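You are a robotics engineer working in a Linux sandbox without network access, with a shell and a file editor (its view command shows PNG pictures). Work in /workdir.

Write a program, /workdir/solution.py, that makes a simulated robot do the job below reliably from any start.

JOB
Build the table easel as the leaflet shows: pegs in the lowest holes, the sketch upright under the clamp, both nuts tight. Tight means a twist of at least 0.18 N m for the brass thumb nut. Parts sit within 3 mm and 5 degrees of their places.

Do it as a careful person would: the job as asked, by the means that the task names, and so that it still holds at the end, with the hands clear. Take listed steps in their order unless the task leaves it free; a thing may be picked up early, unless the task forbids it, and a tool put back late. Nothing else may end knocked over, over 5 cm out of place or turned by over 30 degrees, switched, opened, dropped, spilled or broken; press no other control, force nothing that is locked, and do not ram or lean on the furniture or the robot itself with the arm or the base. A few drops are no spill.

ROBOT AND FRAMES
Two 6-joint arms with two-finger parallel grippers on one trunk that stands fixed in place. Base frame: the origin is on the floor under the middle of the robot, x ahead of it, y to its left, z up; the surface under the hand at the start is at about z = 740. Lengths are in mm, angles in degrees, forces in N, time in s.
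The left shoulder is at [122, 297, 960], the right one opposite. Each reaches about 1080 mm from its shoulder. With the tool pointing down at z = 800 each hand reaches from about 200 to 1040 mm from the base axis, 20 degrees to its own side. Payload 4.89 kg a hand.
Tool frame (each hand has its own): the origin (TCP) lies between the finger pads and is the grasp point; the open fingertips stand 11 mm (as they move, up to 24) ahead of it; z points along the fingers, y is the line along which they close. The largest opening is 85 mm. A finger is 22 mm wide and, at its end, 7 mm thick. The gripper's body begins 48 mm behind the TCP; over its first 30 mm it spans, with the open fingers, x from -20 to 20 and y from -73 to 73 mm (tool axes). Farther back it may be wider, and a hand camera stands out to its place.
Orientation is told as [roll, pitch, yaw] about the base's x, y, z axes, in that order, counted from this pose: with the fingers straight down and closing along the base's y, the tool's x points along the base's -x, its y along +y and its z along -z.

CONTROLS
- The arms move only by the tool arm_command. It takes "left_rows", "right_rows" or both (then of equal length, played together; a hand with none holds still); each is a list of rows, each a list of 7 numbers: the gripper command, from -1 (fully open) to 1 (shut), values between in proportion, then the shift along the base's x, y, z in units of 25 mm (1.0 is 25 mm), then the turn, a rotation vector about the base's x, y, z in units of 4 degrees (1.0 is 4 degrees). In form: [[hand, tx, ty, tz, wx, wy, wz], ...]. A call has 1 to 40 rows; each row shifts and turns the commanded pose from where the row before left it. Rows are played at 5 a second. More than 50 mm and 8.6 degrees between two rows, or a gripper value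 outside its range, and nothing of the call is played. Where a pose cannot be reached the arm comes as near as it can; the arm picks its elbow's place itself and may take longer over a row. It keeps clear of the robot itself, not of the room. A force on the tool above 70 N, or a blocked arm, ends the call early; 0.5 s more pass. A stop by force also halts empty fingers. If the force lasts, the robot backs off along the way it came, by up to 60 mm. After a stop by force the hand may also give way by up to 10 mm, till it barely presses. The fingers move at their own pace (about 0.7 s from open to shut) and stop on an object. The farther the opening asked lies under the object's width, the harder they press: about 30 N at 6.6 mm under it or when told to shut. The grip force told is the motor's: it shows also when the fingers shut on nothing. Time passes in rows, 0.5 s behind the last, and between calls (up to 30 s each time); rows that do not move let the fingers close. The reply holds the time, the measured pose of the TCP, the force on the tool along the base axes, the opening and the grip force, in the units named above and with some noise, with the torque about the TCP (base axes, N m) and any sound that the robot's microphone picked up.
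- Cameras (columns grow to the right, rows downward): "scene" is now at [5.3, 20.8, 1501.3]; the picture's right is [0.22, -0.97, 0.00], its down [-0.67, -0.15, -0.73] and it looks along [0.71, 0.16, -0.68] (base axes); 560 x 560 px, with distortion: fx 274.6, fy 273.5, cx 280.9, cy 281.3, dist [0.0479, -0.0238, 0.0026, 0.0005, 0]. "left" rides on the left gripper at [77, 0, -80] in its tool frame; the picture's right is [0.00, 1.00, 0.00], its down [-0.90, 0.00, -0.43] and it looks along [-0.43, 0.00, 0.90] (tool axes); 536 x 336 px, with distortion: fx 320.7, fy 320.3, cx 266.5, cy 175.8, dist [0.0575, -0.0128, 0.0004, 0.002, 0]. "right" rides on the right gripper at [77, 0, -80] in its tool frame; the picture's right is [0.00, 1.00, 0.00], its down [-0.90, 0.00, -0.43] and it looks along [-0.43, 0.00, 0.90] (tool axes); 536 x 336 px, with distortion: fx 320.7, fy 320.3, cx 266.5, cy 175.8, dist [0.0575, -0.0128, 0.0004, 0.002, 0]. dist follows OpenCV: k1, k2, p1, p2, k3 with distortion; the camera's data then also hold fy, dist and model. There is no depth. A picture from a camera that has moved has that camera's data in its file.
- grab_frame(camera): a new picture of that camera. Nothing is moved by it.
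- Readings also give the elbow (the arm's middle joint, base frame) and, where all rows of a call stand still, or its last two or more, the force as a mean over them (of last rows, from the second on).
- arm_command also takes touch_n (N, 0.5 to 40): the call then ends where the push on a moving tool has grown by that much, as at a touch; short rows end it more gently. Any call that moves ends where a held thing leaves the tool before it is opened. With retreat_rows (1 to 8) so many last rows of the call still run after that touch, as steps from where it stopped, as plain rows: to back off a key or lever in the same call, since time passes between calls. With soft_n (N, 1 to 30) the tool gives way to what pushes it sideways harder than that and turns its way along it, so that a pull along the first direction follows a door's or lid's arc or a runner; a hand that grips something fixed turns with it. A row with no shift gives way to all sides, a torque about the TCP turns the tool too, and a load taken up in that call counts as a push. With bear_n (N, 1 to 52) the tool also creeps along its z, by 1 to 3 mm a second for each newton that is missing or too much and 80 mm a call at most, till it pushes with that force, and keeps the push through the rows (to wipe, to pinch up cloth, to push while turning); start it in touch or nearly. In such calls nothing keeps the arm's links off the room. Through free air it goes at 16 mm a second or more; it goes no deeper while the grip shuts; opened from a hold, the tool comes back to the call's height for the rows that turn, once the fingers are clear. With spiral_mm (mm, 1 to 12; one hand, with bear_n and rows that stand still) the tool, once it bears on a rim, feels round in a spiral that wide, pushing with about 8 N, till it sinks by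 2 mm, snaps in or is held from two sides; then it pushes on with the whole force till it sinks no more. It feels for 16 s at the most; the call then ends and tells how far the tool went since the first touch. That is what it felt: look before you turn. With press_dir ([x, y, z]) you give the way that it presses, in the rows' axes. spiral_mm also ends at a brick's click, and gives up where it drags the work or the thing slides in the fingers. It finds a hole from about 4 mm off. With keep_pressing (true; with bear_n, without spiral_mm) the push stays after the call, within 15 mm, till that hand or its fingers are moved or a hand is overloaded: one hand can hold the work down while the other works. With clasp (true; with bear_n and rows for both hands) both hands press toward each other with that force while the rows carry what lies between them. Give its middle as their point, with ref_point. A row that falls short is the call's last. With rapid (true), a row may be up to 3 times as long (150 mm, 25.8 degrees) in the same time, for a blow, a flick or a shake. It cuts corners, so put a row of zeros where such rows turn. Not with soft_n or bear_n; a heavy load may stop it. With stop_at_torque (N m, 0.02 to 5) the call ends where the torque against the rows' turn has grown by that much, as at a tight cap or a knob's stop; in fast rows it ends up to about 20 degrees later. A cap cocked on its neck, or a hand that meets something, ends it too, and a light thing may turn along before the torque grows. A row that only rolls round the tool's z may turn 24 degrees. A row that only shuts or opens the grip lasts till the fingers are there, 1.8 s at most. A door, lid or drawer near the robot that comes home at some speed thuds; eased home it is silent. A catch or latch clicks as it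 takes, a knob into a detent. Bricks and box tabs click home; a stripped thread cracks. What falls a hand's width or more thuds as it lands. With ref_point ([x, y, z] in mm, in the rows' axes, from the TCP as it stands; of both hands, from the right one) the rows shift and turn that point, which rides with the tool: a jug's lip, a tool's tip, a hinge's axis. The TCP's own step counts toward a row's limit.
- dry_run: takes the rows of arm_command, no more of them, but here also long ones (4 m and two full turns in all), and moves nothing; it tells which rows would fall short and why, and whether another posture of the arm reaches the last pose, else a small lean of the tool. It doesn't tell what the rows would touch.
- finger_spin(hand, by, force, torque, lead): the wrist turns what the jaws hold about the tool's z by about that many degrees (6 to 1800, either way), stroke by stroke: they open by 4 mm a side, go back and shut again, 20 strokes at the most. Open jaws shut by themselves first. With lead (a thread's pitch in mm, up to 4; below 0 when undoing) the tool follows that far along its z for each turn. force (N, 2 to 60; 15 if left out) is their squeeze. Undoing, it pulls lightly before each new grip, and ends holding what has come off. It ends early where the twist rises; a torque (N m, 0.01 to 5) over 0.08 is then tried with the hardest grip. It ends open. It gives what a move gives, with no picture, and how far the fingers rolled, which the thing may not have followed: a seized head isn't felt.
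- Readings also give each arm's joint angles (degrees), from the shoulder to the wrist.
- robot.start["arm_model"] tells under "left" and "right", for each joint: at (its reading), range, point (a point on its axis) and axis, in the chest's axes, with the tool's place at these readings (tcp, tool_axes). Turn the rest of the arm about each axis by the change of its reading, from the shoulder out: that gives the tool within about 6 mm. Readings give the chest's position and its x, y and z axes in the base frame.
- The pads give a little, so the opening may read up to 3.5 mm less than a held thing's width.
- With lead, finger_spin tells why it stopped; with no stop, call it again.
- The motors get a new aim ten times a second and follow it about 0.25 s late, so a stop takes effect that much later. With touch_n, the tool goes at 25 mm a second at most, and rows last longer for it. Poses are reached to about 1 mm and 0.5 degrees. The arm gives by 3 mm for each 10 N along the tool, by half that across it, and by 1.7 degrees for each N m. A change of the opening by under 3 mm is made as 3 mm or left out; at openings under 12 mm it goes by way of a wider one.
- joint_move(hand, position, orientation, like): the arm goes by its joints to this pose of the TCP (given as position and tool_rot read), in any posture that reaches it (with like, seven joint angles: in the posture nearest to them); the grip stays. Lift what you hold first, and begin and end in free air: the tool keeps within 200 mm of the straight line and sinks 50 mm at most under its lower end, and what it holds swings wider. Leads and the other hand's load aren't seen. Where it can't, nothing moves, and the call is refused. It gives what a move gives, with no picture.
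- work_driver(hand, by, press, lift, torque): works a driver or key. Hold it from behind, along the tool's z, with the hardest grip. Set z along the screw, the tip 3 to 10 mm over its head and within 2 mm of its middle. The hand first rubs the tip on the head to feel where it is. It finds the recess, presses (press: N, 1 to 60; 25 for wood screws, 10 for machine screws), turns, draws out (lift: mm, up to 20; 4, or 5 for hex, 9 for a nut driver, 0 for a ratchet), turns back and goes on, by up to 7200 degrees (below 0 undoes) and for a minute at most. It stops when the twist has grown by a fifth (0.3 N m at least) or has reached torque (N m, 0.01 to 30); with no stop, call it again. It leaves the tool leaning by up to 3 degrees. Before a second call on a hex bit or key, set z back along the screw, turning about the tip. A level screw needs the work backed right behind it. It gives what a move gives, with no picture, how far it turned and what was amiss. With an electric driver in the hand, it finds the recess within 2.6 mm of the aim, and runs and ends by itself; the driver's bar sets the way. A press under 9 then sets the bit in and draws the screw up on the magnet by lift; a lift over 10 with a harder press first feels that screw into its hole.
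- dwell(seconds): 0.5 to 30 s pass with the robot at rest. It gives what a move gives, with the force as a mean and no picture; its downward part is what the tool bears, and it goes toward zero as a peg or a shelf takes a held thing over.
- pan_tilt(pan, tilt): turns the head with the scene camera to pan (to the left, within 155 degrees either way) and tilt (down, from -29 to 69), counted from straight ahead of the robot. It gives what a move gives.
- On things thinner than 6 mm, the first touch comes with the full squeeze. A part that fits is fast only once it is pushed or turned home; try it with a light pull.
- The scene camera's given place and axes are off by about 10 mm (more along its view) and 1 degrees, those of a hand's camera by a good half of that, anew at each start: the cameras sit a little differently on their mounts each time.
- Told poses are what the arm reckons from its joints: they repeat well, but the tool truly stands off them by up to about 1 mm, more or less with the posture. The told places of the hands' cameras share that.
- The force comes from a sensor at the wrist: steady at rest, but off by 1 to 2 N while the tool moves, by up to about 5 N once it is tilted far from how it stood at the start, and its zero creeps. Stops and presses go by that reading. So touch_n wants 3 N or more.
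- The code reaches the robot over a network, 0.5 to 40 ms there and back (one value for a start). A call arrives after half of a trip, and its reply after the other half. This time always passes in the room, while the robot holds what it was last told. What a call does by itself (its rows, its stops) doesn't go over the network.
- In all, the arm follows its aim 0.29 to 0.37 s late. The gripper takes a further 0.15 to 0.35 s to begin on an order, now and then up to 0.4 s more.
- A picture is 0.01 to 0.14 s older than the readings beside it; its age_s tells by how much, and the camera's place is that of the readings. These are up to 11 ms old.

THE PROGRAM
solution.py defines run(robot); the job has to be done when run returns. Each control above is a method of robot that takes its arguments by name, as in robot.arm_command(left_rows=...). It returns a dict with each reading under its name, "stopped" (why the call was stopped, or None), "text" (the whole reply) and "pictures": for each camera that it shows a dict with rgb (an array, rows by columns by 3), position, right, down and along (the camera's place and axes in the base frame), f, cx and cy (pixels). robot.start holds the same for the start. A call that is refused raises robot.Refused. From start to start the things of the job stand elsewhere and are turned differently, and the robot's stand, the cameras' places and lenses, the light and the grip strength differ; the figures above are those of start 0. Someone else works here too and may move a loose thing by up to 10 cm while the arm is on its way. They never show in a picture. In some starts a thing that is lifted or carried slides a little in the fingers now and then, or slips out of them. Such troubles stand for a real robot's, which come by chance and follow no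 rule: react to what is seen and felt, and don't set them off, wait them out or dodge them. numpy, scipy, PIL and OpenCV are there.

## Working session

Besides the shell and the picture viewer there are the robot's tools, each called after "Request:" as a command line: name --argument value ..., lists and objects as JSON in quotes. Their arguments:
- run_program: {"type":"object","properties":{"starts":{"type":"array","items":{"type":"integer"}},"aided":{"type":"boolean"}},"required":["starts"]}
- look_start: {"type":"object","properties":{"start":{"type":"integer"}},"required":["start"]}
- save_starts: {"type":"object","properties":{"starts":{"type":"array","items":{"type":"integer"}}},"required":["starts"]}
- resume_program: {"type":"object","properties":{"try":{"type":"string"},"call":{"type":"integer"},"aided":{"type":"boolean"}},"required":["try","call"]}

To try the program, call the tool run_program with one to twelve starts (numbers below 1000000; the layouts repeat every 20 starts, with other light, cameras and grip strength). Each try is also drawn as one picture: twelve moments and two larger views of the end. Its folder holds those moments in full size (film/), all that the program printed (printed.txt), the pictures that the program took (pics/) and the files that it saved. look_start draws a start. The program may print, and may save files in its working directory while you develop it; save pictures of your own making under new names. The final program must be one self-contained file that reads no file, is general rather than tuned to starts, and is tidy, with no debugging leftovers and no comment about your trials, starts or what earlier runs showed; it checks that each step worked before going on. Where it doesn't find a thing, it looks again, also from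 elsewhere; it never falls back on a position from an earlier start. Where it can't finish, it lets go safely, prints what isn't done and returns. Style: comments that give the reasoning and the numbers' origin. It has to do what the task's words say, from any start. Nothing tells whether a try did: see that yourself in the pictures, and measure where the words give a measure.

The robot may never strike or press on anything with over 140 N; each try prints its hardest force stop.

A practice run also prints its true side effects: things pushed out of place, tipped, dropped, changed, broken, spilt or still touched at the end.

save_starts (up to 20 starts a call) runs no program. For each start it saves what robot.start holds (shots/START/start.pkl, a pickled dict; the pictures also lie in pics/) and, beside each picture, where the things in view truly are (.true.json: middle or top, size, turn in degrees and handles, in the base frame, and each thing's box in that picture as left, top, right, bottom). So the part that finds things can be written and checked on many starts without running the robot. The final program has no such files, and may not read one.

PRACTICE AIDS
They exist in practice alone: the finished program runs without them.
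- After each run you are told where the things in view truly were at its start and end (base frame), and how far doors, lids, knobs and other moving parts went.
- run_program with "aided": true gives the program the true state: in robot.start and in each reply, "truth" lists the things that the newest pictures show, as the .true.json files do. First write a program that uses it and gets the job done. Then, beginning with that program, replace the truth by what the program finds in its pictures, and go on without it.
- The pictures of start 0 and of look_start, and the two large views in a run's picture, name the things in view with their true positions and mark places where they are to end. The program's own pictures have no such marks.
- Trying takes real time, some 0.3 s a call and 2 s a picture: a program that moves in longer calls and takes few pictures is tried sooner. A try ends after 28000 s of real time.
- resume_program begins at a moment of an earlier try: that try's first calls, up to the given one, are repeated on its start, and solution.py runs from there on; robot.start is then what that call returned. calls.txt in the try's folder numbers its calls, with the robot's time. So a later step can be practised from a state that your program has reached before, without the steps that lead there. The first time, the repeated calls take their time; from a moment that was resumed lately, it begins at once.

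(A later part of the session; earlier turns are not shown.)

View /workdir/m0.png

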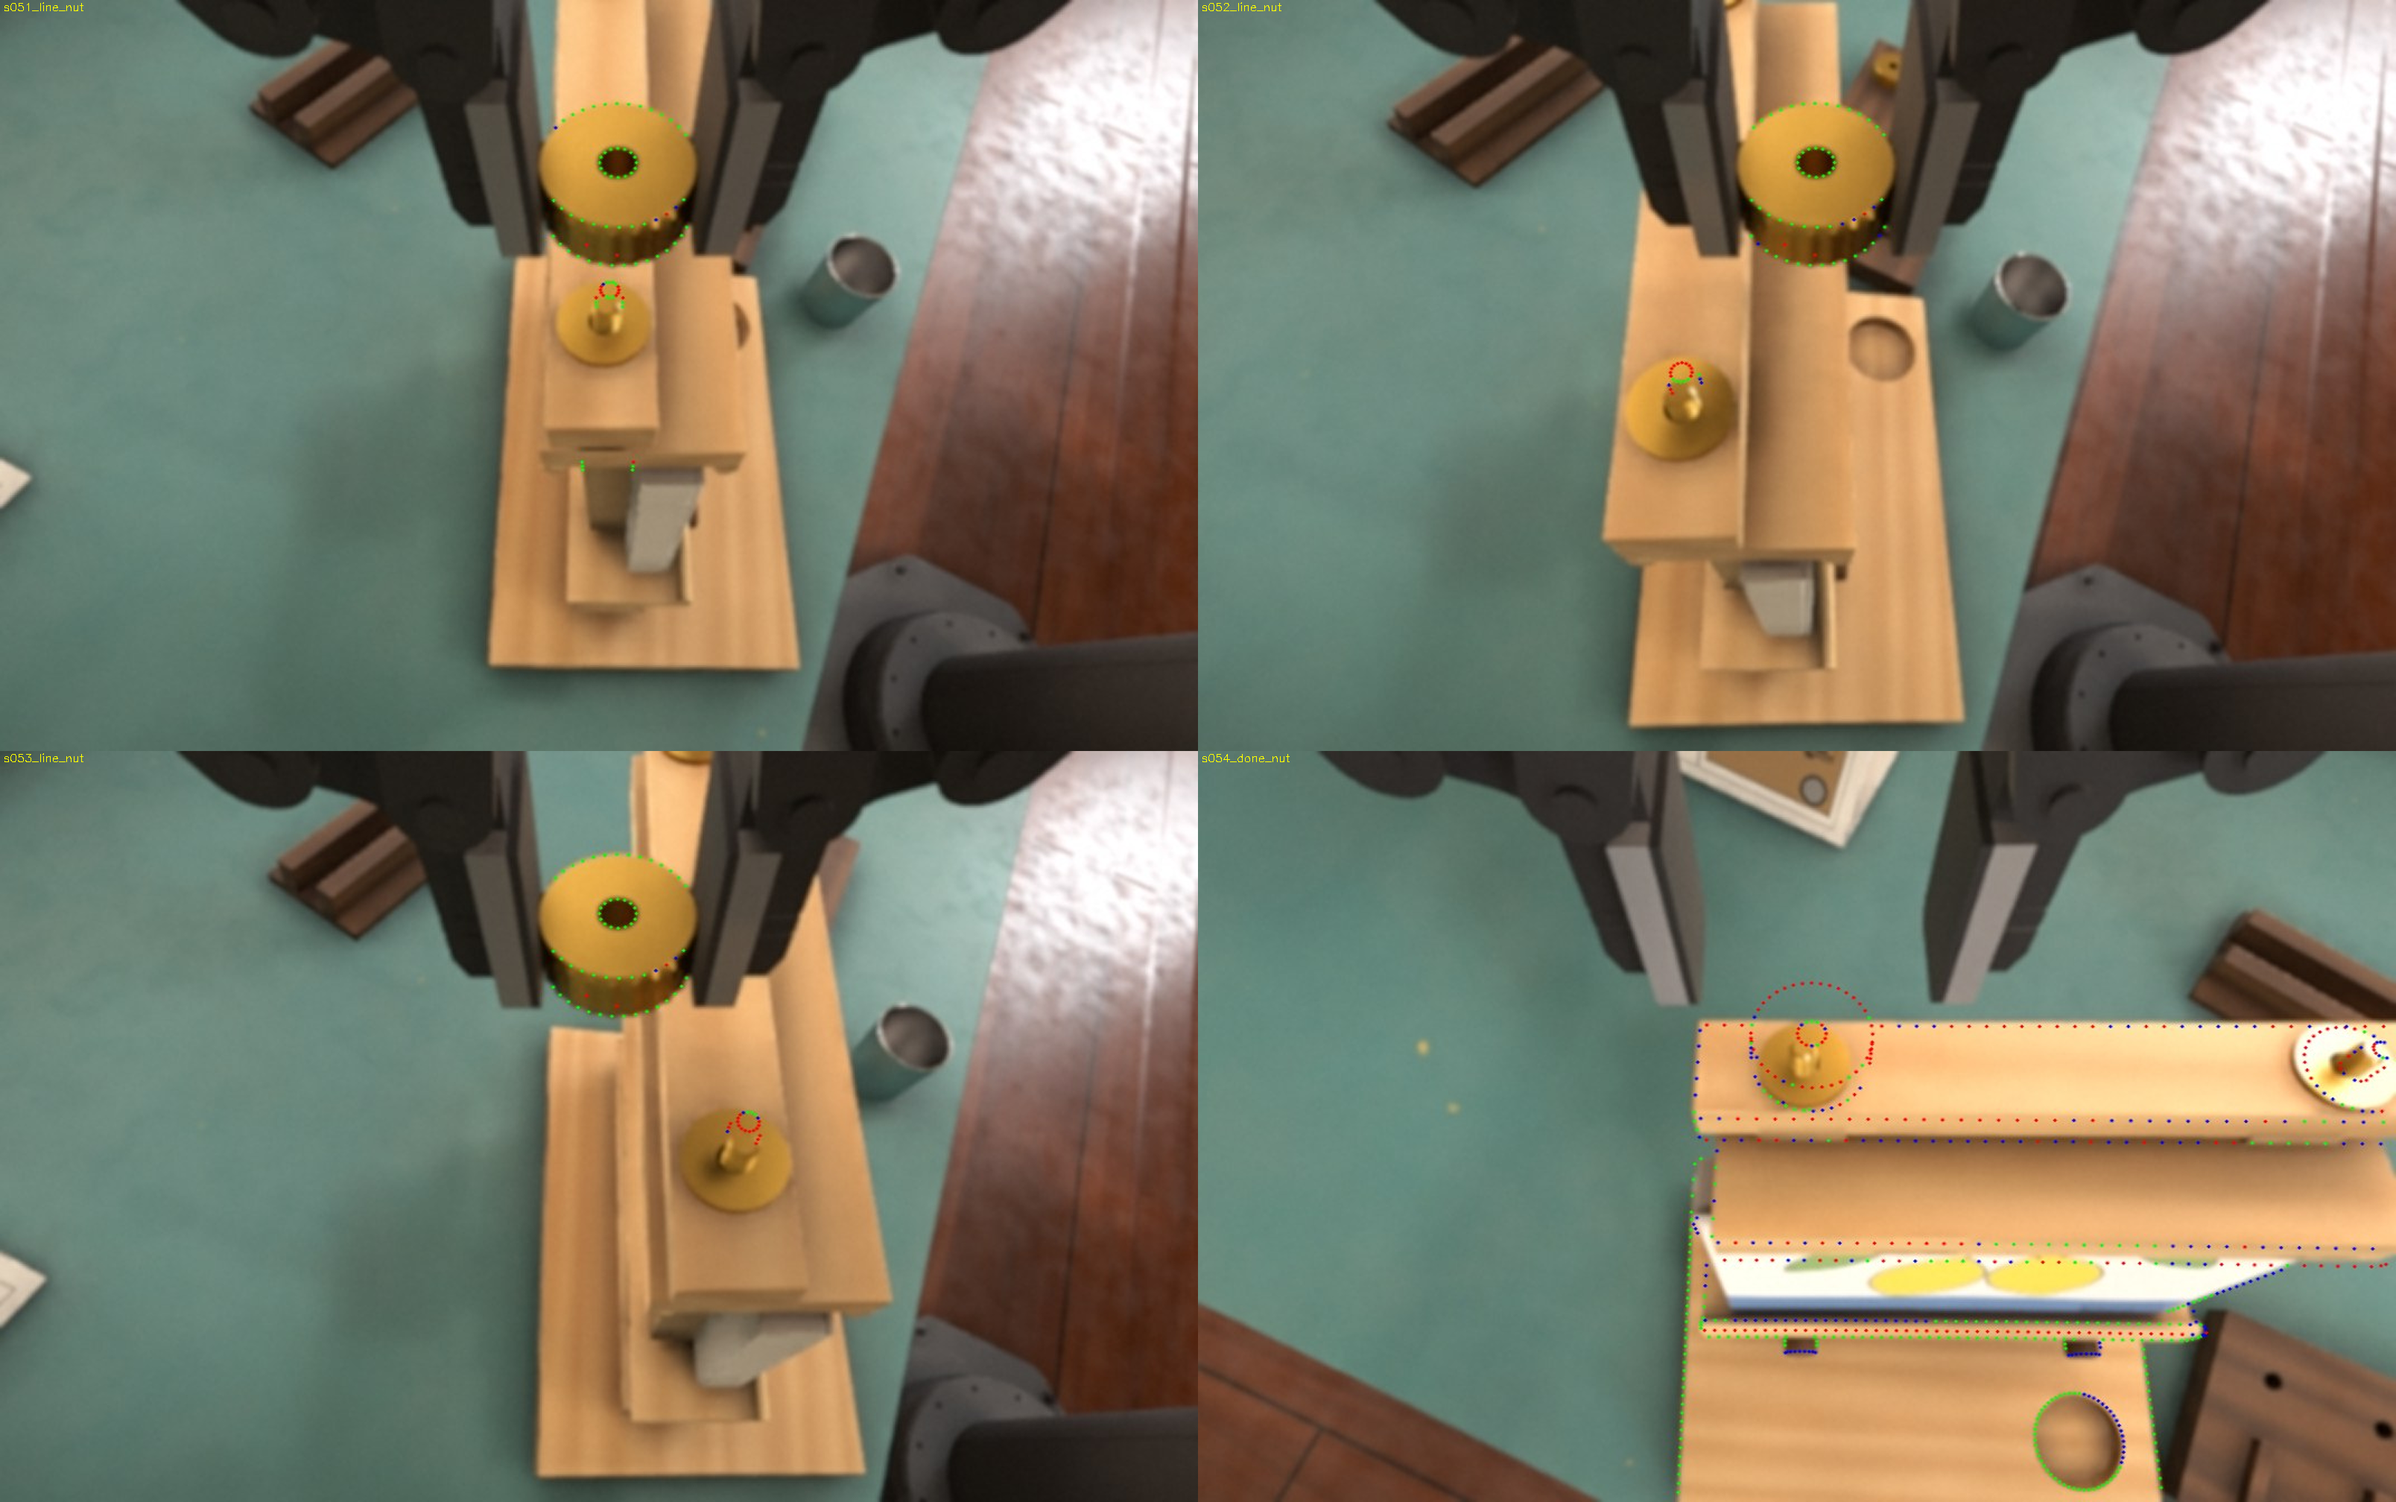

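```bash
cd /workdir/dev; cat vw.py t_stud.py t_st.py | head -120; sed -n '/^def fit/,$p' p7_sight.py | head -60; grep -n "def fit" p*.py; sed -n 425,520p ../runs/039_start89/log.txt | grep -v "^ *[0-9.]* *\(seat\|found\)" | cut -c1-170 | head -70
```

```text
# offline access to the views kept by a dev run
import pickle,glob,offline
g=offline.load('x_dev.py'); globals().update({k:v for k,v in g.items() if not k.startswith('__')})
g['log']=lambda *a:print(*[('%.2f'%x if isinstance(x,float) else x) for x in a]); g['extra']=lambda a:''
def load(run,n):
    d=pickle.load(open(glob.glob(f'/workdir/runs/{run}*/v{n:03d}.pkl')[0] if isinstance(n,int) else n,'rb'))
    W=Job(offline.FakeRobot(0)); a=W.arms[d['side']=='right']; DEV['W']=W
    a.mount,a.teal,a.pose,a.aim,a.width,a.opening=d['mount'],d['teal'],d['tool'],d['tool'],d['width'],d['width']
    W.table,W.top=d['table'],d['top']
    for k,p,pl,h in d['things']:
        t=Thing(k,p); t.place,t.held=pl,h; W.things.append(t)
        if k=='base': W.base=t
        if h is not None: a.load=t
    W.solids()
    return W,a,View(d,a)
def zoom(v,things,at,half=45,s=7,screens=()):
    c=v.project(at)[0].round().astype(int); x0,y0=np.clip(c-half,0,v.size-2*half)
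    im=cv2.resize(np.ascontiguousarray(v.rgb[y0:y0+2*half,x0:x0+2*half,::-1]),None,fx=s,fy=s,interpolation=cv2.INTER_CUBIC)
    for th in things:
        t=Trace(v,th.shape,inv(v.pose)@th.pose,[*screens,*[b for o in things if o is not th for b in o.solids()]]).search(2.5); m=t.match(np.zeros(len(t.uv)),1)[0]
        for p,mm in zip(t.uv,m): cv2.circle(im,tuple((((p-[x0,y0]+.5)*s-.5)*16).round().astype(int)),26,(0,255,0) if abs(mm)<.7 else (255,0,0) if abs(mm)<2 else (0,0,255),-1,cv2.LINE_AA,4)
    return im
from vw import *
import sys,time
g['log']=lambda *a:None; DEV['shots']=False
old=SHAPES['upright']
new=upright_shape(); new.ring(shift(0,0,STUD_TIP-1),5.8,outer=True)
seqs=[]
for run in sorted(glob.glob('/workdir/runs/03[56]_start*'))[int(sys.argv[1])::2]:
    fs=sorted(glob.glob(run+'/v*.pkl')); cur=[]
    for p in fs:
        d=pickle.load(open(p,'rb')); held=[t[0] for t in d['things'] if t[3] is not None]
        if held and held[0] in('washer','nut') and d['tool'][2,3]>960: cur.append(p)
        else:
            if len(cur)>=2 and d['tool'][2,3]>960 and not held: seqs.append((run[-2:],cur,p))
            cur=[]
def once(cur,res,shape,rail):
    W,arm,v0=load(None,cur[0]); th=arm.load
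    for t in W.built(['upright']): t.shape=shape
    place=min((p for k,p in STEPS if k==th.kind),key=lambda p:gap(W.base.pose@p,th.pose)[0])
    mate=min(W.built(['upright']),key=lambda t:gap(t.place,place)[0]); views=[]
    for i,p in enumerate(cur):
        W2,a2,v=load(None,p); v.load=a2.load.solids(); views.append(v)
        if i==0: W.sight_easel(views)
        pivot=mate.pose@shift(0,0,18); sig=(1.2,1.2,.7,.6,.6,.3)
        if rail:
            grp=[mate]+W.built(['rail'])
            move,e=fit(views,grp,pivot,sig,W.solids(grp+[th]),(10,5,2.5))
            for t in grp: t.pose=move@t.pose
            pivot=mate.pose@shift(0,0,STUD_TIP); move,e=fit(views,[mate],pivot,(.7,.7,.3,.01,.01,.01),W.solids([mate,th]),(4,2.5))
            pose=move@mate.pose
        else:
            move,e=fit(views,[mate],pivot,sig,W.solids([mate,th]),(10,5,2.5)); pose=mate.pose=move@mate.pose
    goal=pose@inv(mate.place)@place
    return th.kind,goal,e,W
for s,cur,res in seqs:
    out=[]; truth=None
    for shape,rail in ((old,0),(new,0),(old,1),(new,1)):
        kind,goal,e,W=once(cur,res,shape,rail)
        if truth is None:
            W3,a3,v3=load(None,res); mv,e3=fit([v3],[Thing(kind,goal)],goal,(3,3,.3,.1,.1,.1),W3.solids([t for t in W3.things if t.kind==kind and t.place is None]),(10,5,2.5)); truth=mv@goal
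        out.append('%5.1f %5.1f (%.2f)'%(*(inv(truth)@goal)[:2,3],e))
    print(s,kind[:3],len(cur),'%.2f'%e3,' | '.join(out),flush=True)
from offline import *
g=load('x_dev.py'); globals().update(g); g['log']=lambda *a:print(*[('%.2f'%x if isinstance(x,float) else x) for x in a]); g['extra']=lambda a:''
def state(run,n):
    W=Job(FakeRobot(0)); DEV['W']=W; restore(W,pickle.load(open(f'/workdir/runs/{run}/state_{n:02d}.pkl','rb')))
    for a in W.arms: a.pose=a.aim=a.rest
    return W
def fit(views, things, pivot, sigma, screens=(), reaches=(8, 4, 2.5)):
    """The move, along and about the pivot's axes, that lays the things on their edges
    together, and the share of the edges that are then met."""
    def move(x):
        return pivot @ twist(x) @ inv(pivot)

    pairs = list(itertools.product(views, things))
    x, traces = adjust([(v, t.shape, [*screens, *(s for o in things if o is not t for s in o.solids())]) for v, t in pairs],
                       lambda x: [inv(v.pose) @ move(x) @ t.pose for v, t in pairs], sigma, reaches)
    return move(x), share(traces)


def sketch_seen(views, pose):
    """From -1 to 1: whether the canvas's front shows the yellow lemons over the blue band.
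    Its edges look the same from all sides, so this tells its front and its top."""
    votes = []
    for view in views:
        if unit(apply(inv(pose), view.pose[:3, 3]))[1] < -0.2:
            blue = view.tints()[..., 1] - view.arm.teal[1]
            for xs, z, low, high in (((-35, -20, 15, 30), 52, -9, -0.4), ((-80, -70, 70, 80), 9, 0.15, 9)):
                uv = view.project(apply(pose, [(x, -8, z) for x in xs]))
                votes += [low < blue[int(v), int(u)] < high for u, v in uv[view.shows(uv)]]
    return (2 * sum(votes) - len(votes)) / (len(votes) + 2)


def figure(kind, rest):
    """A resting thing from above: its pose under the middle of its biggest solid's top,
    and that top's length, width and height."""
    if kind == "leaflet":       # it slopes, so only the strip along its foot is at one height
        return shift(0, -20, 0), 425, 40, 10
    solids = placed(SHAPES[kind], rest)
    floor = min(corners(*s)[:, 2].min() for s in solids)
    points = corners(*max(solids, key=lambda s: round(np.prod(s[1]))))
    length, width = np.ptp(points[:, :2], axis=0)
    if kind in ROUND and abs(rest[2, 2]) > 0.9:     # from the inscribed square to one of equal area
        length = width = 1.26 * width
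    return moved(rest, [*-points[:, :2].mean(0), -floor]), length, width, points[:, 2].max() - floor


def distinct(found, apart):
    """Of rows (score, place, ...), best first, those that lie apart from all better ones."""
    kept = []
    for row in sorted(found, key=lambda row: -row[0]):
        if all(np.hypot(*(row[1] - other[1])[:2, 3]) > apart for other in kept):
            kept.append(row)
    return kept


def locate(views, kind, places, screens):
    """How a fallen thing lies over one of the places on the table: the share of its edges met,
    and its pose. It may lean on something, but needs 0.08 more of its edges to be believed so."""
    def trial(place, rest, leaning):
        under = figure(kind, rest)[0]
        sigma = (10, 10, 6, 12, 12, 12) if leaning else (10, 10, 0.7, 1e-3, 1e-3, 12)
        move, edges = fit(views, [Thing(kind, place @ under)], place, sigma, screens, (14, 8, 4, 2.5))
        pose = move @ place @ under
        middle = Thing(kind, pose).middle()
        buried = hidden(middle[None], middle + Z, screens)[0]
        sketch = sketch_seen(views, pose) if kind == "canvas" else 0
        return edges - 0.08 * leaning - buried + 0.2 * sketch, pose, move @ place, rest
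p7_sight.py:50:def fit(views, things, pivot, sigma, screens=(), reaches=(8, 4, 2.5)):
 874.3   shut [-0.93  0.09 -0.93  0.3   0.    0.04] 26.90 30.00 [0.87 0.21 0.46]
 881.2   arrived 0.91 0.26
 881.2   in hand [-0.26  0.02  0.05 -0.    0.   -0.  ] 0.87
 881.2   easel [-0.61  1.31  0.91 -0.   -0.   -0.18] 0.49
 881.2   mate [ 0.17 -0.64  0.14  0.66  0.18  0.  ] 0.24 top [-0.03 -3.6   0.08]
 888.9   in hand [-0.33  0.03  0.06 -0.   -0.   -0.  ] 0.87
 888.9   mate [ 0.13 -0.06 -0.03  0.07  0.13  0.  ] 0.23 top [ 0.58 -3.92  0.05]
 890.0   in hand [-0.33  0.03  0.06 -0.   -0.   -0.  ] 0.89
 890.0   mate [-0.14 -0.08 -0.03  0.08 -0.15 -0.  ] 0.16 top [-0.11 -4.31  0.01]
 895.6      [ 0.1   0.38 10.03  0.11 -0.11  0.4 ] [0. 0. 0.] [0. 0. 0.] 26.90
 896.4      [-0.17 -0.25  7.46  0.01 -0.11  0.4 ] [ 0.46 -0.24  0.15] [0.04 0.07 0.  ] 26.90
 897.4      [-0.09  0.1   6.91  0.11 -0.11  0.4 ] [0.58 0.15 4.52] [-0.08  0.05  0.01] 26.90
 919.3    # left ['heard: thud', 'fingers rolled: 180.0', 'strokes: 2', 'stopped: the grip shut on nothing'] [2.1 0.7 4.1] 26.90
 919.3     spin 1800 3.83 0.00 [1.18 0.65 1.7 ] [-0.1   0.18  0.04]
 959.9    # left ['fingers rolled: -130.0', 'strokes: 5', 'stopped: it turns too hard, or the strokes slip, at about 0.07 N m'] [1.18 0.65 1.7 ] 0.00
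 959.9     spin -360 0.87 12.70 [ 0.85  0.32 -0.03] [-0.07  0.12  0.02]
1023.2    # left ['fingers rolled: 1050.0', 'strokes: 7'] [ 0.85  0.32 -0.03] 12.70
1023.2     spin 1800 0.43 12.70 [1.14 0.8  0.68] [-0.12  0.17  0.02]
1084.5    # left ['fingers rolled: 900.0', 'strokes: 6'] [1.14 0.8  0.68] 12.70
1084.5     spin 1800 0.01 12.70 [0.84 0.05 0.21] [-0.02  0.1   0.03]
1144.8    # left ['fingers rolled: 900.0', 'strokes: 6'] [0.84 0.05 0.21] 12.70
1144.8     spin 1800 -0.29 12.70 [1.53 0.02 0.11] [-0.01  0.18  0.02]
1204.8    # left ['fingers rolled: 900.0', 'strokes: 6'] [1.53 0.02 0.11] 12.70
1204.8     spin 1800 -0.88 12.70 [1.69 0.48 0.1 ] [-0.09  0.23  0.04]
1265.1    # left ['fingers rolled: 900.0', 'strokes: 6'] [1.69 0.48 0.1 ] 12.70
1265.1     spin 1800 -1.53 12.70 [1.07 0.47 0.21] [-0.11  0.16  0.03]
1325.8    # left ['fingers rolled: 900.0', 'strokes: 6'] [1.07 0.47 0.21] 12.70
1325.8     spin 1800 -1.85 12.70 [1.46 0.33 0.06] [-0.1   0.13  0.03]
1328.9   result [ 0.05 -0.72 -0.34  0.02 -0.02  0.  ] 0.24 [0.24, 0.23, 0.18]
1343.9   result [-1.26 -1.11  1.53  0.08 -0.03  0.  ] 0.21 [0.21, 0.17, 0.16]
1343.9 TROUBLE the nut is not seen in its place 
1362.9   arrived 2.34 0.24
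1389.8   arrived 1.24 0.22
1402.4   hunt nut 0.73 [879.67 251.67 747.93] 4
1402.4     close 0.81 [879.47 251.89 747.51] tilt 0.00
1419.0   arrived 2.95 0.41
1426.2   hunt nut 0.38 [907.92  19.74 752.77] 3
1426.2     close 0.22 [914.54  14.33 772.63] tilt 90.00
1433.7   arrived 2.62 0.32
1442.4   arrived 1.57 0.41
1442.4   hunt nut 0.33 [1130.6   144.06  752.77] 1
1442.4 == checkpoint 313
1445.3   arrived 0.69 0.51
1445.3   result [-0.88  0.07  0.8   0.05 -0.06 -0.  ] 0.27 [0.27, 0.29, 0.35]
1458.2   result [ 0.06  0.85 -4.71 -0.23  0.    0.  ] 0.36 [0.36, 0.29, 0.28]
1458.2 take nut left merit 0.0 cost 0.0 opening 48
1462.3   arrived 1.27 0.36
1462.3 sight nut [-0.15 -0.4   0.39  0.   -0.   -0.  ] 0.85
1465.4   down [-0.06 -0.47 -0.13 -0.5   0.1  -0.06] [1.5 0.3 0.4] None 
1467.2   shut [-0.06 -0.47 -0.03 -0.4   0.1  -0.06] 26.40 29.50 [1.37 0.24 0.54]
1473.2   arrived 0.99 0.29
1473.2   in hand [ 0.03  0.05  0.12  0.   -0.01 -0.  ] 0.90
1473.2   easel [-0.29 -0.17  0.31 -0.   -0.    0.2 ] 0.61
1473.2   mate [-0.04  0.21 -0.02 -0.2  -0.03  0.  ] 0.44 top [-0.26 -3.33  0.  ]
1475.0   in hand [ 0.02  0.06  0.11  0.   -0.01 -0.  ] 0.90
1475.0   mate [ 0.03 -0.03  0.04  0.06  0.07  0.  ] 0.34 top [ 0.04 -3.59  0.04]
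1476.9   in hand [ 0.03  0.04  0.12  0.   -0.01 -0.  ] 0.90
1476.9   mate [-0.07  0.08  0.01 -0.15 -0.12 -0.  ] 0.28 top [-0.46 -2.95  0.06]
1482.5      [ 0.44  0.14  8.98  0.26  0.16 -0.15] [0. 0. 0.] [0. 0. 0.] 26.40
1483.3      [ 0.43  0.93  7.3   0.26  0.16 -0.15] [0.16 0.14 1.15] [-0.04  0.01  0.02] 26.40
1484.1      [ 0.41  0.72  7.04  0.4   0.12 -0.16] [0.24 0.25 6.58] [-0.04  0.    0.03] 26.40
1505.1    # left ['heard: thud', 'fingers rolled: 120.0', 'strokes: 2', 'stopped: the grip shut on nothing'] [3.  0.8 6.2] 26.40
1505.1     spin 1800 5.61 0.00 [1.75 0.85 1.31] [-0.08  0.19  0.03]
1556.1    # left ['fingers rolled: -360.0', 'strokes: 5'] [1.75 0.85 1.31] 0.00
1556.1     spin -360 2.64 12.70 [ 1.38  0.72 -0.02] [-0.09  0.23  0.04]
1623.5    # left ['fingers rolled: 901.0', 'strokes: 8'] [ 1.38  0.72 -0.02] 12.70
1623.5     spin 1800 2.11 12.70 [ 1.42  0.8  -0.09] [-0.12  0.21  0.05]
1684.2    # left ['fingers rolled: 900.0', 'strokes: 6'] [ 1.42  0.8  -0.09] 12.70
1684.2     spin 1800 1.61 12.70 [1.46 0.48 0.  ] [-0.05  0.19  0.02]
1744.2    # left ['fingers rolled: 900.0', 'strokes: 6'] [1.46 0.48 0.  ] 12.70
```

```bash
cd /workdir/dev; cat > t_89.py <<'E'
from vw import *
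from t_st import state
np.set_printoptions(precision=2,suppress=True)
import pickle
for n in (41,44,45,51,52,53,54,61,72):
    W,a,v=load('039_start89',n); print(n,a.side,W.base.pose[:3,3],round(heading(W.base.pose[:3,0]),2), 'tool',a.pose[:3,3], a.pose[:3,0])
W0,a0,v0=load('039_start89',44)
W,a,v=load('039_start89',51)
print('rel',untwist(inv(W0.base.pose)@W.base.pose))
for n in (51,52,53,61,72):
    W,a,v=load('039_start89',n); v.load=a.load.solids()
    for name,P in (('now',W.base.pose),('before',W0.base.pose)):
        parts=[Thing(t.kind,P@t.place) for t in W.built()]
        mv,e=fit([v],parts,P,CLOSE_UP,W.solids(W.built()),(14,8,4,2.5))
        print(n,name,untwist(inv(W0.base.pose)@mv@P),round(e,2))
        for t in parts:
            if t.kind in('base','rail','clamp','ledge','washer','canvas'):
                t2=Thing(t.kind,mv@t.pose); m2,e2=fit([v],[t2],t2.pose,(3,3,1e-3,1e-3,1e-3,.5),[s for o in parts if o is not t for s in Thing(o.kind,mv@o.pose).solids()],(14,8,4,2.5))
                if name=='before' and n==51: print('     ',t.kind,untwist(inv(t2.pose)@m2@t2.pose),round(e2,2))
E
python3 t_89.py; grep -n "CLOSE_UP =\|FROM_AFAR =" p*.py; grep -i "base\|rail\|washer" ../runs/039_start89/printed.txt | head
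```

```text
41 left [613.67 119.52 740.36] -69.6 tool [904.2 141.6 816.5] [-0.95  0.3  -0.  ]
44 left [613.67 119.52 740.36] -69.6 tool [ 607.4  224.6 1069.8] [ 0.37 -0.58  0.72]
45 left [613.46 120.69 739.82] -69.87 tool [599.8 262.  886. ] [ 0.35 -0.53  0.77]
51 left [613.59 121.37 740.63] -69.87 tool [ 657.1   61.1 1083.7] [-0.35  0.94  0.  ]
52 left [613.59 121.37 740.63] -69.87 tool [ 676.8  143.7 1043. ] [-0.35  0.94  0.  ]
53 left [613.59 121.37 740.63] -69.87 tool [ 570.4  139.1 1258.5] [-1. -0. -0.]
54 left [613.59 121.37 740.63] -69.87 tool [ 614.   281.1 1147.4] [-0.31  0.85 -0.43]
61 left [612.38 120.49 740.76] -69.58 tool [ 689.3  147.2 1062.5] [-0.35  0.94  0.  ]
72 left [613.49 120.22 740.68] -69.88 tool [ 699.6  116.  1049.9] [ 0.39 -0.85  0.36]
rel [-1.76  0.56  0.27  0.   -0.   -0.27]
51 now [-1.4   0.52 -0.07  0.   -0.   -0.37] 0.73
51 before [-1.24  0.54 -0.32  0.   -0.   -0.33] 0.72
      base [-0.    0.21  0.   -0.   -0.    0.11] 0.7
      canvas [-0.19 -0.02 -0.    0.   -0.    0.09] 0.74
      ledge [-0.  0.  0.  0. -0.  0.] 0.0
p7_sight.py:9:FROM_AFAR = (10, 10, 1e-3, 1e-3, 1e-3, 5)
p7_sight.py:10:CLOSE_UP = (10, 10, 0.7, 1e-3, 1e-3, 5)Traceback (most recent call last):
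  File "/workdir/dev/t_89.py", line 11, in <module>
    W,a,v=load('039_start89',n); v.load=a.load.solids()
                                        ^^^^^^^^^^^^^
AttributeError: 'NoneType' object has no attribute 'solids'
```

```bash
cd /workdir/dev; cat x_dev.py; cat t_hand.py | head -20; python3 - <<'E'
import pickle,glob
for p in sorted(glob.glob('/workdir/runs/039_start89/v*.pkl'))[-30:]:
    d=pickle.load(open(p,'rb')); print(p[-8:], d.get('time'), d['side'], [t[0] for t in d['things'] if t[3] is not None], d['tool'][:3,3].round())
E
```

```text
import pickle,os,time,base64
np.set_printoptions(precision=2,suppress=True,linewidth=200)
DEV={'n':0,'W':None,'shots':True}
def log(*a):
    W=DEV['W']; t=max(x.reply['time_s'] for x in W.arms) if W else 0
    print('%6.1f'%t,*[('%.2f'%x if isinstance(x,float) else x) for x in a],flush=True,file=DEV.setdefault('file',None) or DEV.update(file=open('log.txt','w')) or DEV['file'])
def heard(a):
    if DEV['W'] and extra(a): log('   #',a.side,extra(a),a.force,a.width)
def shot(name,v,things,screens=(),s=2):
    if not DEV['shots']: return
    v=copy.copy(v); v.load=[]
    im=cv2.resize(v.rgb[:,:,::-1],None,fx=s,fy=s,interpolation=cv2.INTER_CUBIC)
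    for th in things:
        t=Trace(v,th.shape,inv(v.pose)@th.pose,[*screens,*[b for o in things if o is not th for b in o.solids()]]).search(2.5); m=t.match(np.zeros(len(t.uv)),1)[0]
        for p,mm in zip(t.uv,m): cv2.circle(im,tuple((((p+.5)*s-.5)*16).round().astype(int)),14,(0,255,0) if abs(mm)<.7 else (255,0,0) if abs(mm)<2 else (0,0,255),-1,cv2.LINE_AA,4)
    DEV['n']+=1; cv2.imwrite('s%03d_%s.jpg'%(DEV['n'],name),im,[cv2.IMWRITE_JPEG_QUALITY,88])
def keep(v):
    W=DEV['W']; DEV['v']=DEV.get('v',0)+1
    if DEV['shots']:
        pickle.dump(dict(rgb=v.rgb,f=v.f[0],fy=v.f[1],cx=v.c[0],cy=v.c[1],dist=v.dist,tool=v.tool,width=v.width,side=v.arm.side,mount=v.arm.mount,teal=v.arm.teal,table=W.table,top=W.top,time=v.arm.reply['time_s'],
            things=[(t.kind,t.pose,t.place,t.held) for t in W.things if t.kind in SHAPES]),open('v%03d.pkl'%DEV['v'],'wb'))
    return v
def extra(a): return [l.split('; the commanded')[0].replace('the force on the tool changed by as much as was asked','TOUCH') for l in a.reply['text'].split('\n') if not l.startswith(('left_','right_','left joints','right joints','chest','head','time_s'))] or ''
def checkpoint(W,step):
    st=dict(doubted=W.doubted,block_x=W.block_x,step=step,table=W.table,top=W.top,things=[(t.kind,t.pose,t.place) for t in W.things],arms=[(a.mount,a.teal,a.opening,a.aim) for a in W.arms],time=max(x.reply['time_s'] for x in W.arms))
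    pickle.dump(st,open('state_%02d.pkl'%(step+100*DEV.setdefault(step,0)),'wb')); log('== checkpoint',step+100*DEV[step]); DEV[step]+=1
def restore(W,st):
    W.table,W.top=st['table'],st['top']; W.things=[]
    for k,p,pl in st['things']:
        p=twist(untwist(p)); t=Thing(k,p); t.place=pl; W.things.append(t)
        if k=='base': W.base=t
    for a,(m,te,o,aim) in zip(W.arms,st['arms']): a.mount,a.teal,a.opening,a.aim=m,te,o,aim
    W.doubted=st.get('doubted',{k for k in COUNTS if W.missing(k)}); W.block_x=st.get('block_x',next((t.pose[:3,0] for t in W.loose('block')),None))
    return st['step']
# t_hand.py RUN:TIME ... : zoomed in-hand views with the stored held pose
from vw import *
import sys
from mont import mont
def find(run,tm):
    c=[(abs(d['time']-tm),p) for p in sorted(glob.glob(f'/workdir/runs/{run}/v*.pkl')) for d in [pickle.load(open(p,'rb'))] if any(t[3] is not None for t in d['things']) and d['time']<tm+.2]
    return min(c)[1]
if __name__=='__main__':
    ims=[]
    for a in sys.argv[1:]:
        run,tm=a.split(':'); W,arm,v=load(None,find('028_start'+run if len(run)<4 else run,float(tm)))
        im=zoom(v,[arm.load],arm.pose@np.array([0,0,25,1.])[:3] if 0 else apply(arm.pose,(0,0,25)),half=96,s=2)[::-1,::-1].copy(); cv2.putText(im,a+' '+arm.load.kind,(4,16),0,.55,(0,255,255),1); ims.append(im)
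    mont(ims,'/workdir/m0.png',4,1,flip=False)
v189.pkl 1974.9 right [] [ 538. -163. 1163.]
v190.pkl 1977.6 right [] [ 563. -180. 1104.]
v191.pkl 2007.6 left [] [930. 210. 925.]
v192.pkl 2015.5 right [] [ 946. -134.  921.]
v193.pkl 2023.9 left [] [982. 169. 898.]
v194.pkl 2030.8 left [] [ 673.  206. 1062.]
v195.pkl 2033.6 left [] [ 571.  203. 1296.]
v196.pkl 2036.4 left [] [ 613.  345. 1185.]
v197.pkl 2039.1 left [] [ 541.  203. 1143.]
v198.pkl 2041.3 left [] [ 581.  118. 1243.]
v199.pkl 2043.6 left [] [ 665.  158. 1309.]
v200.pkl 2043.6 left [] [ 665.  158. 1309.]
v201.pkl 2047.9 left [] [ 629.  328. 1185.]
v202.pkl 2049.9 left [] [ 826.  295. 1168.]
v203.pkl 2052.8 left [] [ 788.  301. 1105.]
v204.pkl 2055.8 left [] [ 609.  -22. 1164.]
v205.pkl 2058.4 left [] [ 690.   20. 1105.]
v206.pkl 2064.1 right [] [ 629. -327. 1183.]
v207.pkl 2066.2 right [] [ 826. -296. 1168.]
v208.pkl 2069.0 right [] [ 788. -302. 1105.]
v209.pkl 2072.1 right [] [ 608.   21. 1164.]
v210.pkl 2074.7 right [] [ 690.  -21. 1105.]
v211.pkl 2090.4 left [] [937. 218. 924.]
v212.pkl 2097.1 left [] [ 673.  206. 1062.]
v213.pkl 2099.9 left [] [ 570.  202. 1296.]
v214.pkl 2102.7 left [] [ 613.  345. 1184.]
v215.pkl 2105.4 left [] [ 541.  202. 1142.]
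v216.pkl 2107.6 left [] [ 581.  119. 1242.]
v217.pkl 2109.9 left [] [ 665.  158. 1308.]
v218.pkl 2109.9 left [] [ 665.  158. 1308.]
```

```bash
cd /workdir/dev; cat > t_89.py <<'E'
from vw import *
from t_hand import find
from mont import mont
R='039_start89'
W0,a0,v0=load(None,find(R,580.4))
ims=[]
for tm in (574,580.4,710.8,718.5,720.2,881.2,888.9,1473.2):
    W,a,v=load(None,find(R,tm)); v.load=a.load.solids()
    print(tm,'rel',untwist(inv(W0.base.pose)@W.base.pose))
    for name,P in (('now',W.base.pose),('before',W0.base.pose)):
        parts=[Thing(t.kind,P@t.place) for t in W.built()]
        mv,e=fit([v],parts,P,CLOSE_UP,W.solids(W.built()),(14,8,4,2.5))
        print('  ',name,untwist(inv(W0.base.pose)@mv@P),round(e,2))
    out=[]
    for t in parts:
        if t.kind in('base','rail','clamp','washer'):
            t2=Thing(t.kind,mv@t.pose); m2,e2=fit([v],[t2],t2.pose,(3,3,1e-3,1e-3,1e-3,.5),[s for o in parts if o is not t for s in Thing(o.kind,mv@o.pose).solids()],(14,8,4,2.5))
            out.append('%s %s %.2f'%(t.kind,untwist(inv(t2.pose)@m2@t2.pose)[:2],e2))
    print('       ',' | '.join(out))
    if tm in (710.8,718.5,881.2,580.4):
        parts=[Thing(t.kind,mv@t.pose) for t in parts]
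        ims.append(zoom(v,parts,apply(W.base.pose@EASEL,(-60,0,200)),half=130,s=3))
mont(ims,'/workdir/m0.png',2,1)
E
python3 t_89.py
```

```text
574 rel [ 0.11  0.86  0.32 -0.    0.   -0.02]
   now [ 0.04 -0.1   0.1   0.    0.   -0.02] 0.75
   before [ 0.04 -0.27 -0.21  0.    0.   -0.  ] 0.77
        base [-0.    0.34] 0.96 | washer [-0.  0.] 0.00 | clamp [-1.87 -0.32] 0.63 | rail [ 0.71 -0.28] 0.70
580.4 rel [ 0.  0.  0. -0.  0. -0.]
   now [-0.01 -0.26 -0.28  0.   -0.    0.34] 0.72
   before [-0.01 -0.26 -0.28  0.   -0.    0.34] 0.72
        base [0.34 0.79] 0.96 | washer [ 0. -0.] 0.00 | clamp [-0.85 -2.57] 0.57 | rail [ 0.7  -0.32] 0.77
710.8 rel [ 4.49  8.89 -0.17  0.36 -0.3   4.43]
   now [ 4.47  9.01  0.68  0.36 -0.3   4.18] 0.46
   before [ 4.31  8.68  0.31 -0.   -0.    4.24] 0.41
        base [ 0.16 -0.04] 0.95 | washer [-0.53  3.71] 0.86 | washer [-0.  0.] 0.00 | clamp [-0.17  0.1 ] 0.41 | rail [1.24 1.08] 0.61
718.5 rel [ 4.48  9.01  0.72  0.36 -0.3   4.18]
   now [ 4.77  9.03  0.56  0.36 -0.3   4.35] 0.48
   before [4.9  8.55 0.24 0.   0.   4.19] 0.45
        base [-0.05  0.06] 0.96 | washer [-1.1   4.78] 0.64 | washer [-0. -0.] 0.00 | clamp [1.45 0.1 ] 0.41 | rail [-3.6   0.64] 0.62
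720.2 rel [ 4.48  9.01  0.72  0.36 -0.3   4.18]
   now [ 4.67  9.98 -0.1   0.36 -0.3   4.21] 0.48
   before [-3.49 -0.07 -0.05  0.   -0.   -2.69] 0.25
        base [ 1.95 -0.47] 0.29 | washer [0.17 4.34] 0.73 | washer [-0.  0.] 0.00 | clamp [-0.32  0.42] 0.33 | rail [-3.74  0.47] 0.33
881.2 rel [ 5.11  8.72  0.72  0.36 -0.3   4.27]
   now [ 4.43 10.02  0.82  0.36 -0.3   4.05] 0.53
   before [ 0.67  4.49  1.06 -0.   -0.    1.46] 0.31
        base [4.81 6.47] 0.89 | washer [-0.23  1.06] 0.60 | washer [0.18 1.37] 0.56 | clamp [-0.16  0.16] 0.59 | rail [-0.67  4.15] 0.86
888.9 rel [ 4.41  9.99  0.74  0.36 -0.3   4.09]
   now [ 4.76 10.25  0.64  0.36 -0.3   4.49] 0.44
   before [-2.02  3.58 -0.15 -0.   -0.   -0.01] 0.39
        base [9.09 3.72] 0.51 | washer [ 0.02 -0.08] 0.83 | washer [-2.64  2.75] 0.41 | clamp [ 2.6  -0.68] 0.41 | rail [0.29 3.19] 0.28
1473.2 rel [ 5.07  8.88 -0.17  0.36 -0.3   3.96]
   now [ 2.57  8.88  1.    0.36 -0.3   4.32] 0.48
   before [ 4.67  8.58  0.11 -0.   -0.    4.2 ] 0.59
        base [ 0.11 -0.04] 0.97 | washer [ 2.31 -1.99] 0.24 | washer [ 0. -0.] 0.00 | clamp [-0.   -0.18] 0.35 | rail [-3.62  0.84] 0.69
```

View /workdir/m0.png

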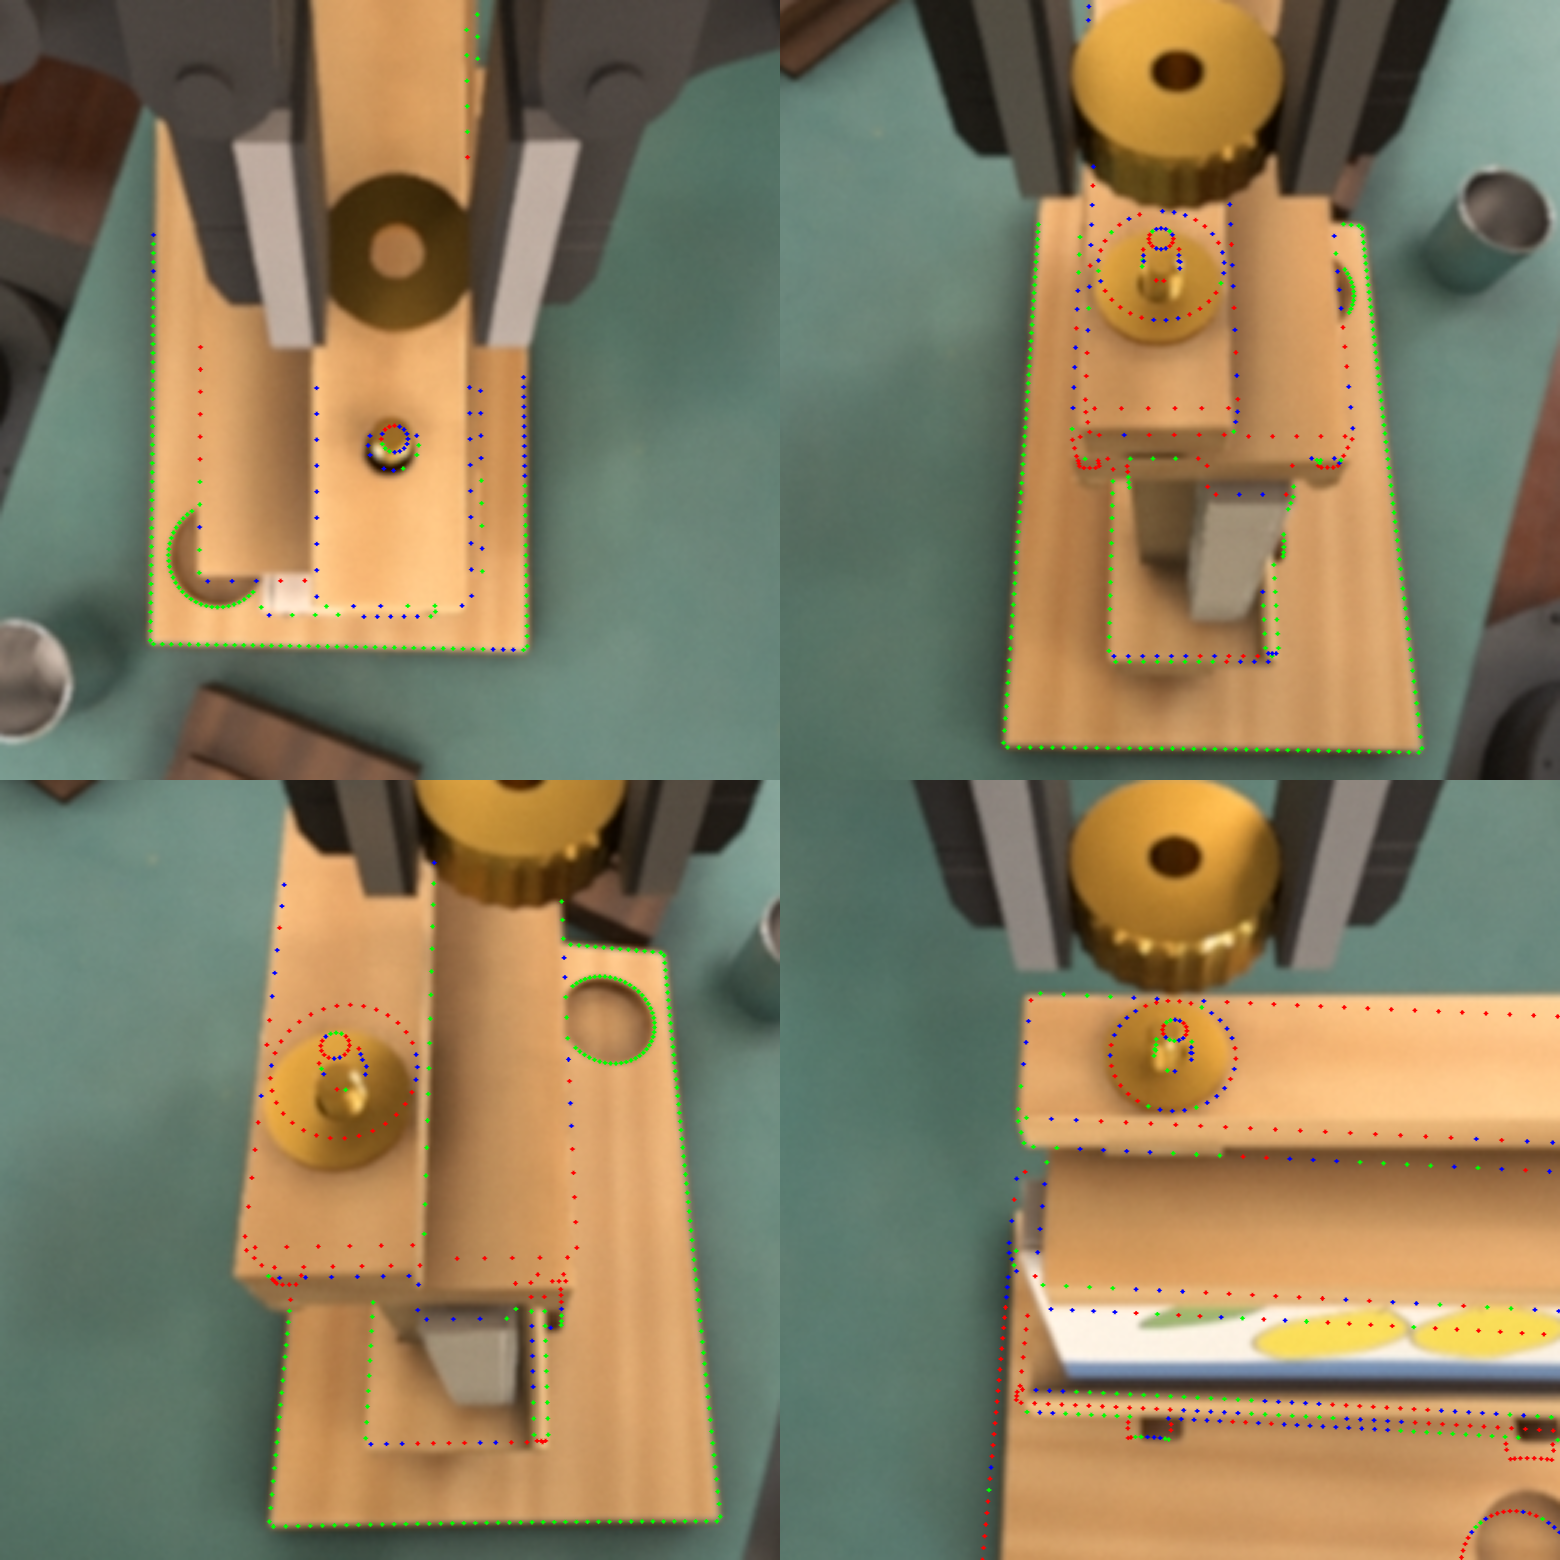

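```bash
cd /workdir/dev; cat > t_89b.py <<'E'
from vw import *
from t_hand import find
R='039_start89'
W0,a0,v0=load(None,find(R,580.4))
P=W0.base.pose; print('tilt',P[2,:3]*57.3, P[:3,3], W0.table)
for p in sorted(glob.glob(f'/workdir/runs/{R}/v*.pkl')):
    d=pickle.load(open(p,'rb'))
    if not 585<d['time']<712: continue
    W,a,v=load(None,p)
    best=None
    for st in (shift(),twist(np.array([4.5,8.9,0,0,0,4.3]))):
        parts=[Thing(t.kind,P@st@t.place) for t in W0.built()]
        mv,e=fit([v],parts[:1],P,CLOSE_UP,[s for t in parts[1:] for s in t.solids()],(14,8,4,2.5))
        if best is None or e>best[0]: best=e,untwist(inv(P)@mv@P@st)
    print(p[-7:-4],d['time'],d['side'],d['tool'][:3,3].round(),'%.2f'%best[0],best[1])
E
python3 t_89b.py; awk '$0 ~ /59[0-9]\.|6[0-2][0-9]\./' ../runs/039_start89/calls.txt | cut -c1-200 | head -60
```

```text
tilt [-0.28 -0.37 57.3 ] [613.49 120.22 740.68] 740.4320360535953
073 593.5 left [ 705.  107. 1059.] 0.96 [ 0.58  1.14  0.33 -0.   -0.   -0.14]
074 600.5 left [ 631. -188.  841.] 0.00 [ 0.  0.  0. -0.  0. -0.]
075 607.0 left [ 631. -188.  842.] 0.00 [ 0.  0.  0. -0.  0. -0.]
076 612.8 left [ 559.  514. 1183.] 0.93 [ 3.86  8.5   0.26 -0.   -0.    4.16]
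077 614.7 left [ 756.  506. 1167.] 0.00 [ 0.  0.  0. -0.  0. -0.]
078 617.5 left [ 775.  456. 1104.] 0.80 [ 4.29  8.31 -0.13 -0.   -0.    4.02]
079 620.4 left [ 706.  196. 1157.] 0.00 [ 0.  0.  0. -0.  0. -0.]
080 622.2 left [ 540.  163. 1164.] 0.97 [ 4.68  7.21  0.25 -0.   -0.    4.41]
081 624.9 left [ 564.  181. 1104.] 0.90 [ 4.82  7.82  0.04 -0.    0.    4.17]
082 629.8 right [ 558. -514. 1183.] 0.00 [ 0.  0.  0. -0.  0. -0.]
083 631.7 right [ 756. -506. 1167.] 0.00 [ 0.  0.  0. -0.  0. -0.]
084 634.5 right [ 775. -456. 1104.] 0.82 [ 4.75  7.26 -0.01  0.    0.    4.43]
085 637.4 right [ 706. -196. 1157.] 0.69 [ 4.92  7.83 -0.   -0.    0.    4.07]
086 639.3 right [ 539. -164. 1163.] 0.82 [ 6.39  7.76  0.22  0.   -0.    4.28]
087 641.9 right [ 564. -180. 1103.] 0.00 [ 0.  0.  0. -0.  0. -0.]
088 655.9 right [ 661. -189.  905.] 0.88 [ 4.9   7.22 -0.03 -0.   -0.    4.46]
089 658.7 right [ 670. -235.  853.] 0.86 [ 6.57  6.87  0.57  0.   -0.    4.53]
090 661.4 right [ 655. -189.  832.] 0.00 [ 0.  0.  0. -0.  0. -0.]
091 663.6 right [ 661. -164.  878.] 0.00 [ 0.  0.  0. -0.  0. -0.]
092 665.9 right [ 687. -187.  907.] 0.00 [ 0.  0.  0. -0.  0. -0.]
093 675.8 right [ 602. -187.  904.] 0.92 [ 5.36  7.06  0.03  0.   -0.    4.43]
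094 678.7 right [ 611. -233.  853.] 0.82 [ 5.79  6.19  0.38  0.   -0.    4.65]
095 681.4 right [ 596. -187.  832.] 0.00 [ 0.  0.  0. -0.  0. -0.]
096 683.6 right [ 602. -161.  878.] 0.00 [ 0.  0.  0. -0.  0. -0.]
097 685.9 right [ 627. -184.  907.] 0.00 [ 0.  0.  0. -0.  0. -0.]
098 699.5 left [ 629. -186.  841.] 0.00 [ 0.  0.  0. -0.  0. -0.]
099 710.8 left [ 671.  208. 1066.] 0.95 [ 4.44  8.73  0.68 -0.   -0.    4.22]
359 590.7 s arm_command
360 592.3 s arm_command
361 593.5 s arm_command
362 593.5 s grab_frame
363 600.5 s arm_command
364 600.6 s grab_frame
365 603.4 s arm_command
366 605.3 s arm_command
367 607.0 s arm_command
368 607.0 s grab_frame
369 607.9 s arm_command
370 612.8 s arm_command
371 612.8 s grab_frame
372 614.7 s arm_command
373 614.7 s grab_frame
374 617.5 s arm_command
375 617.5 s grab_frame
376 620.4 s arm_command
377 620.4 s grab_frame
378 622.2 s arm_command
379 622.3 s grab_frame
380 624.9 s arm_command
381 624.9 s grab_frame
382 628.2 s arm_command
383 629.8 s arm_command
384 629.8 s grab_frame
620 1623.5 s finger_spin
```

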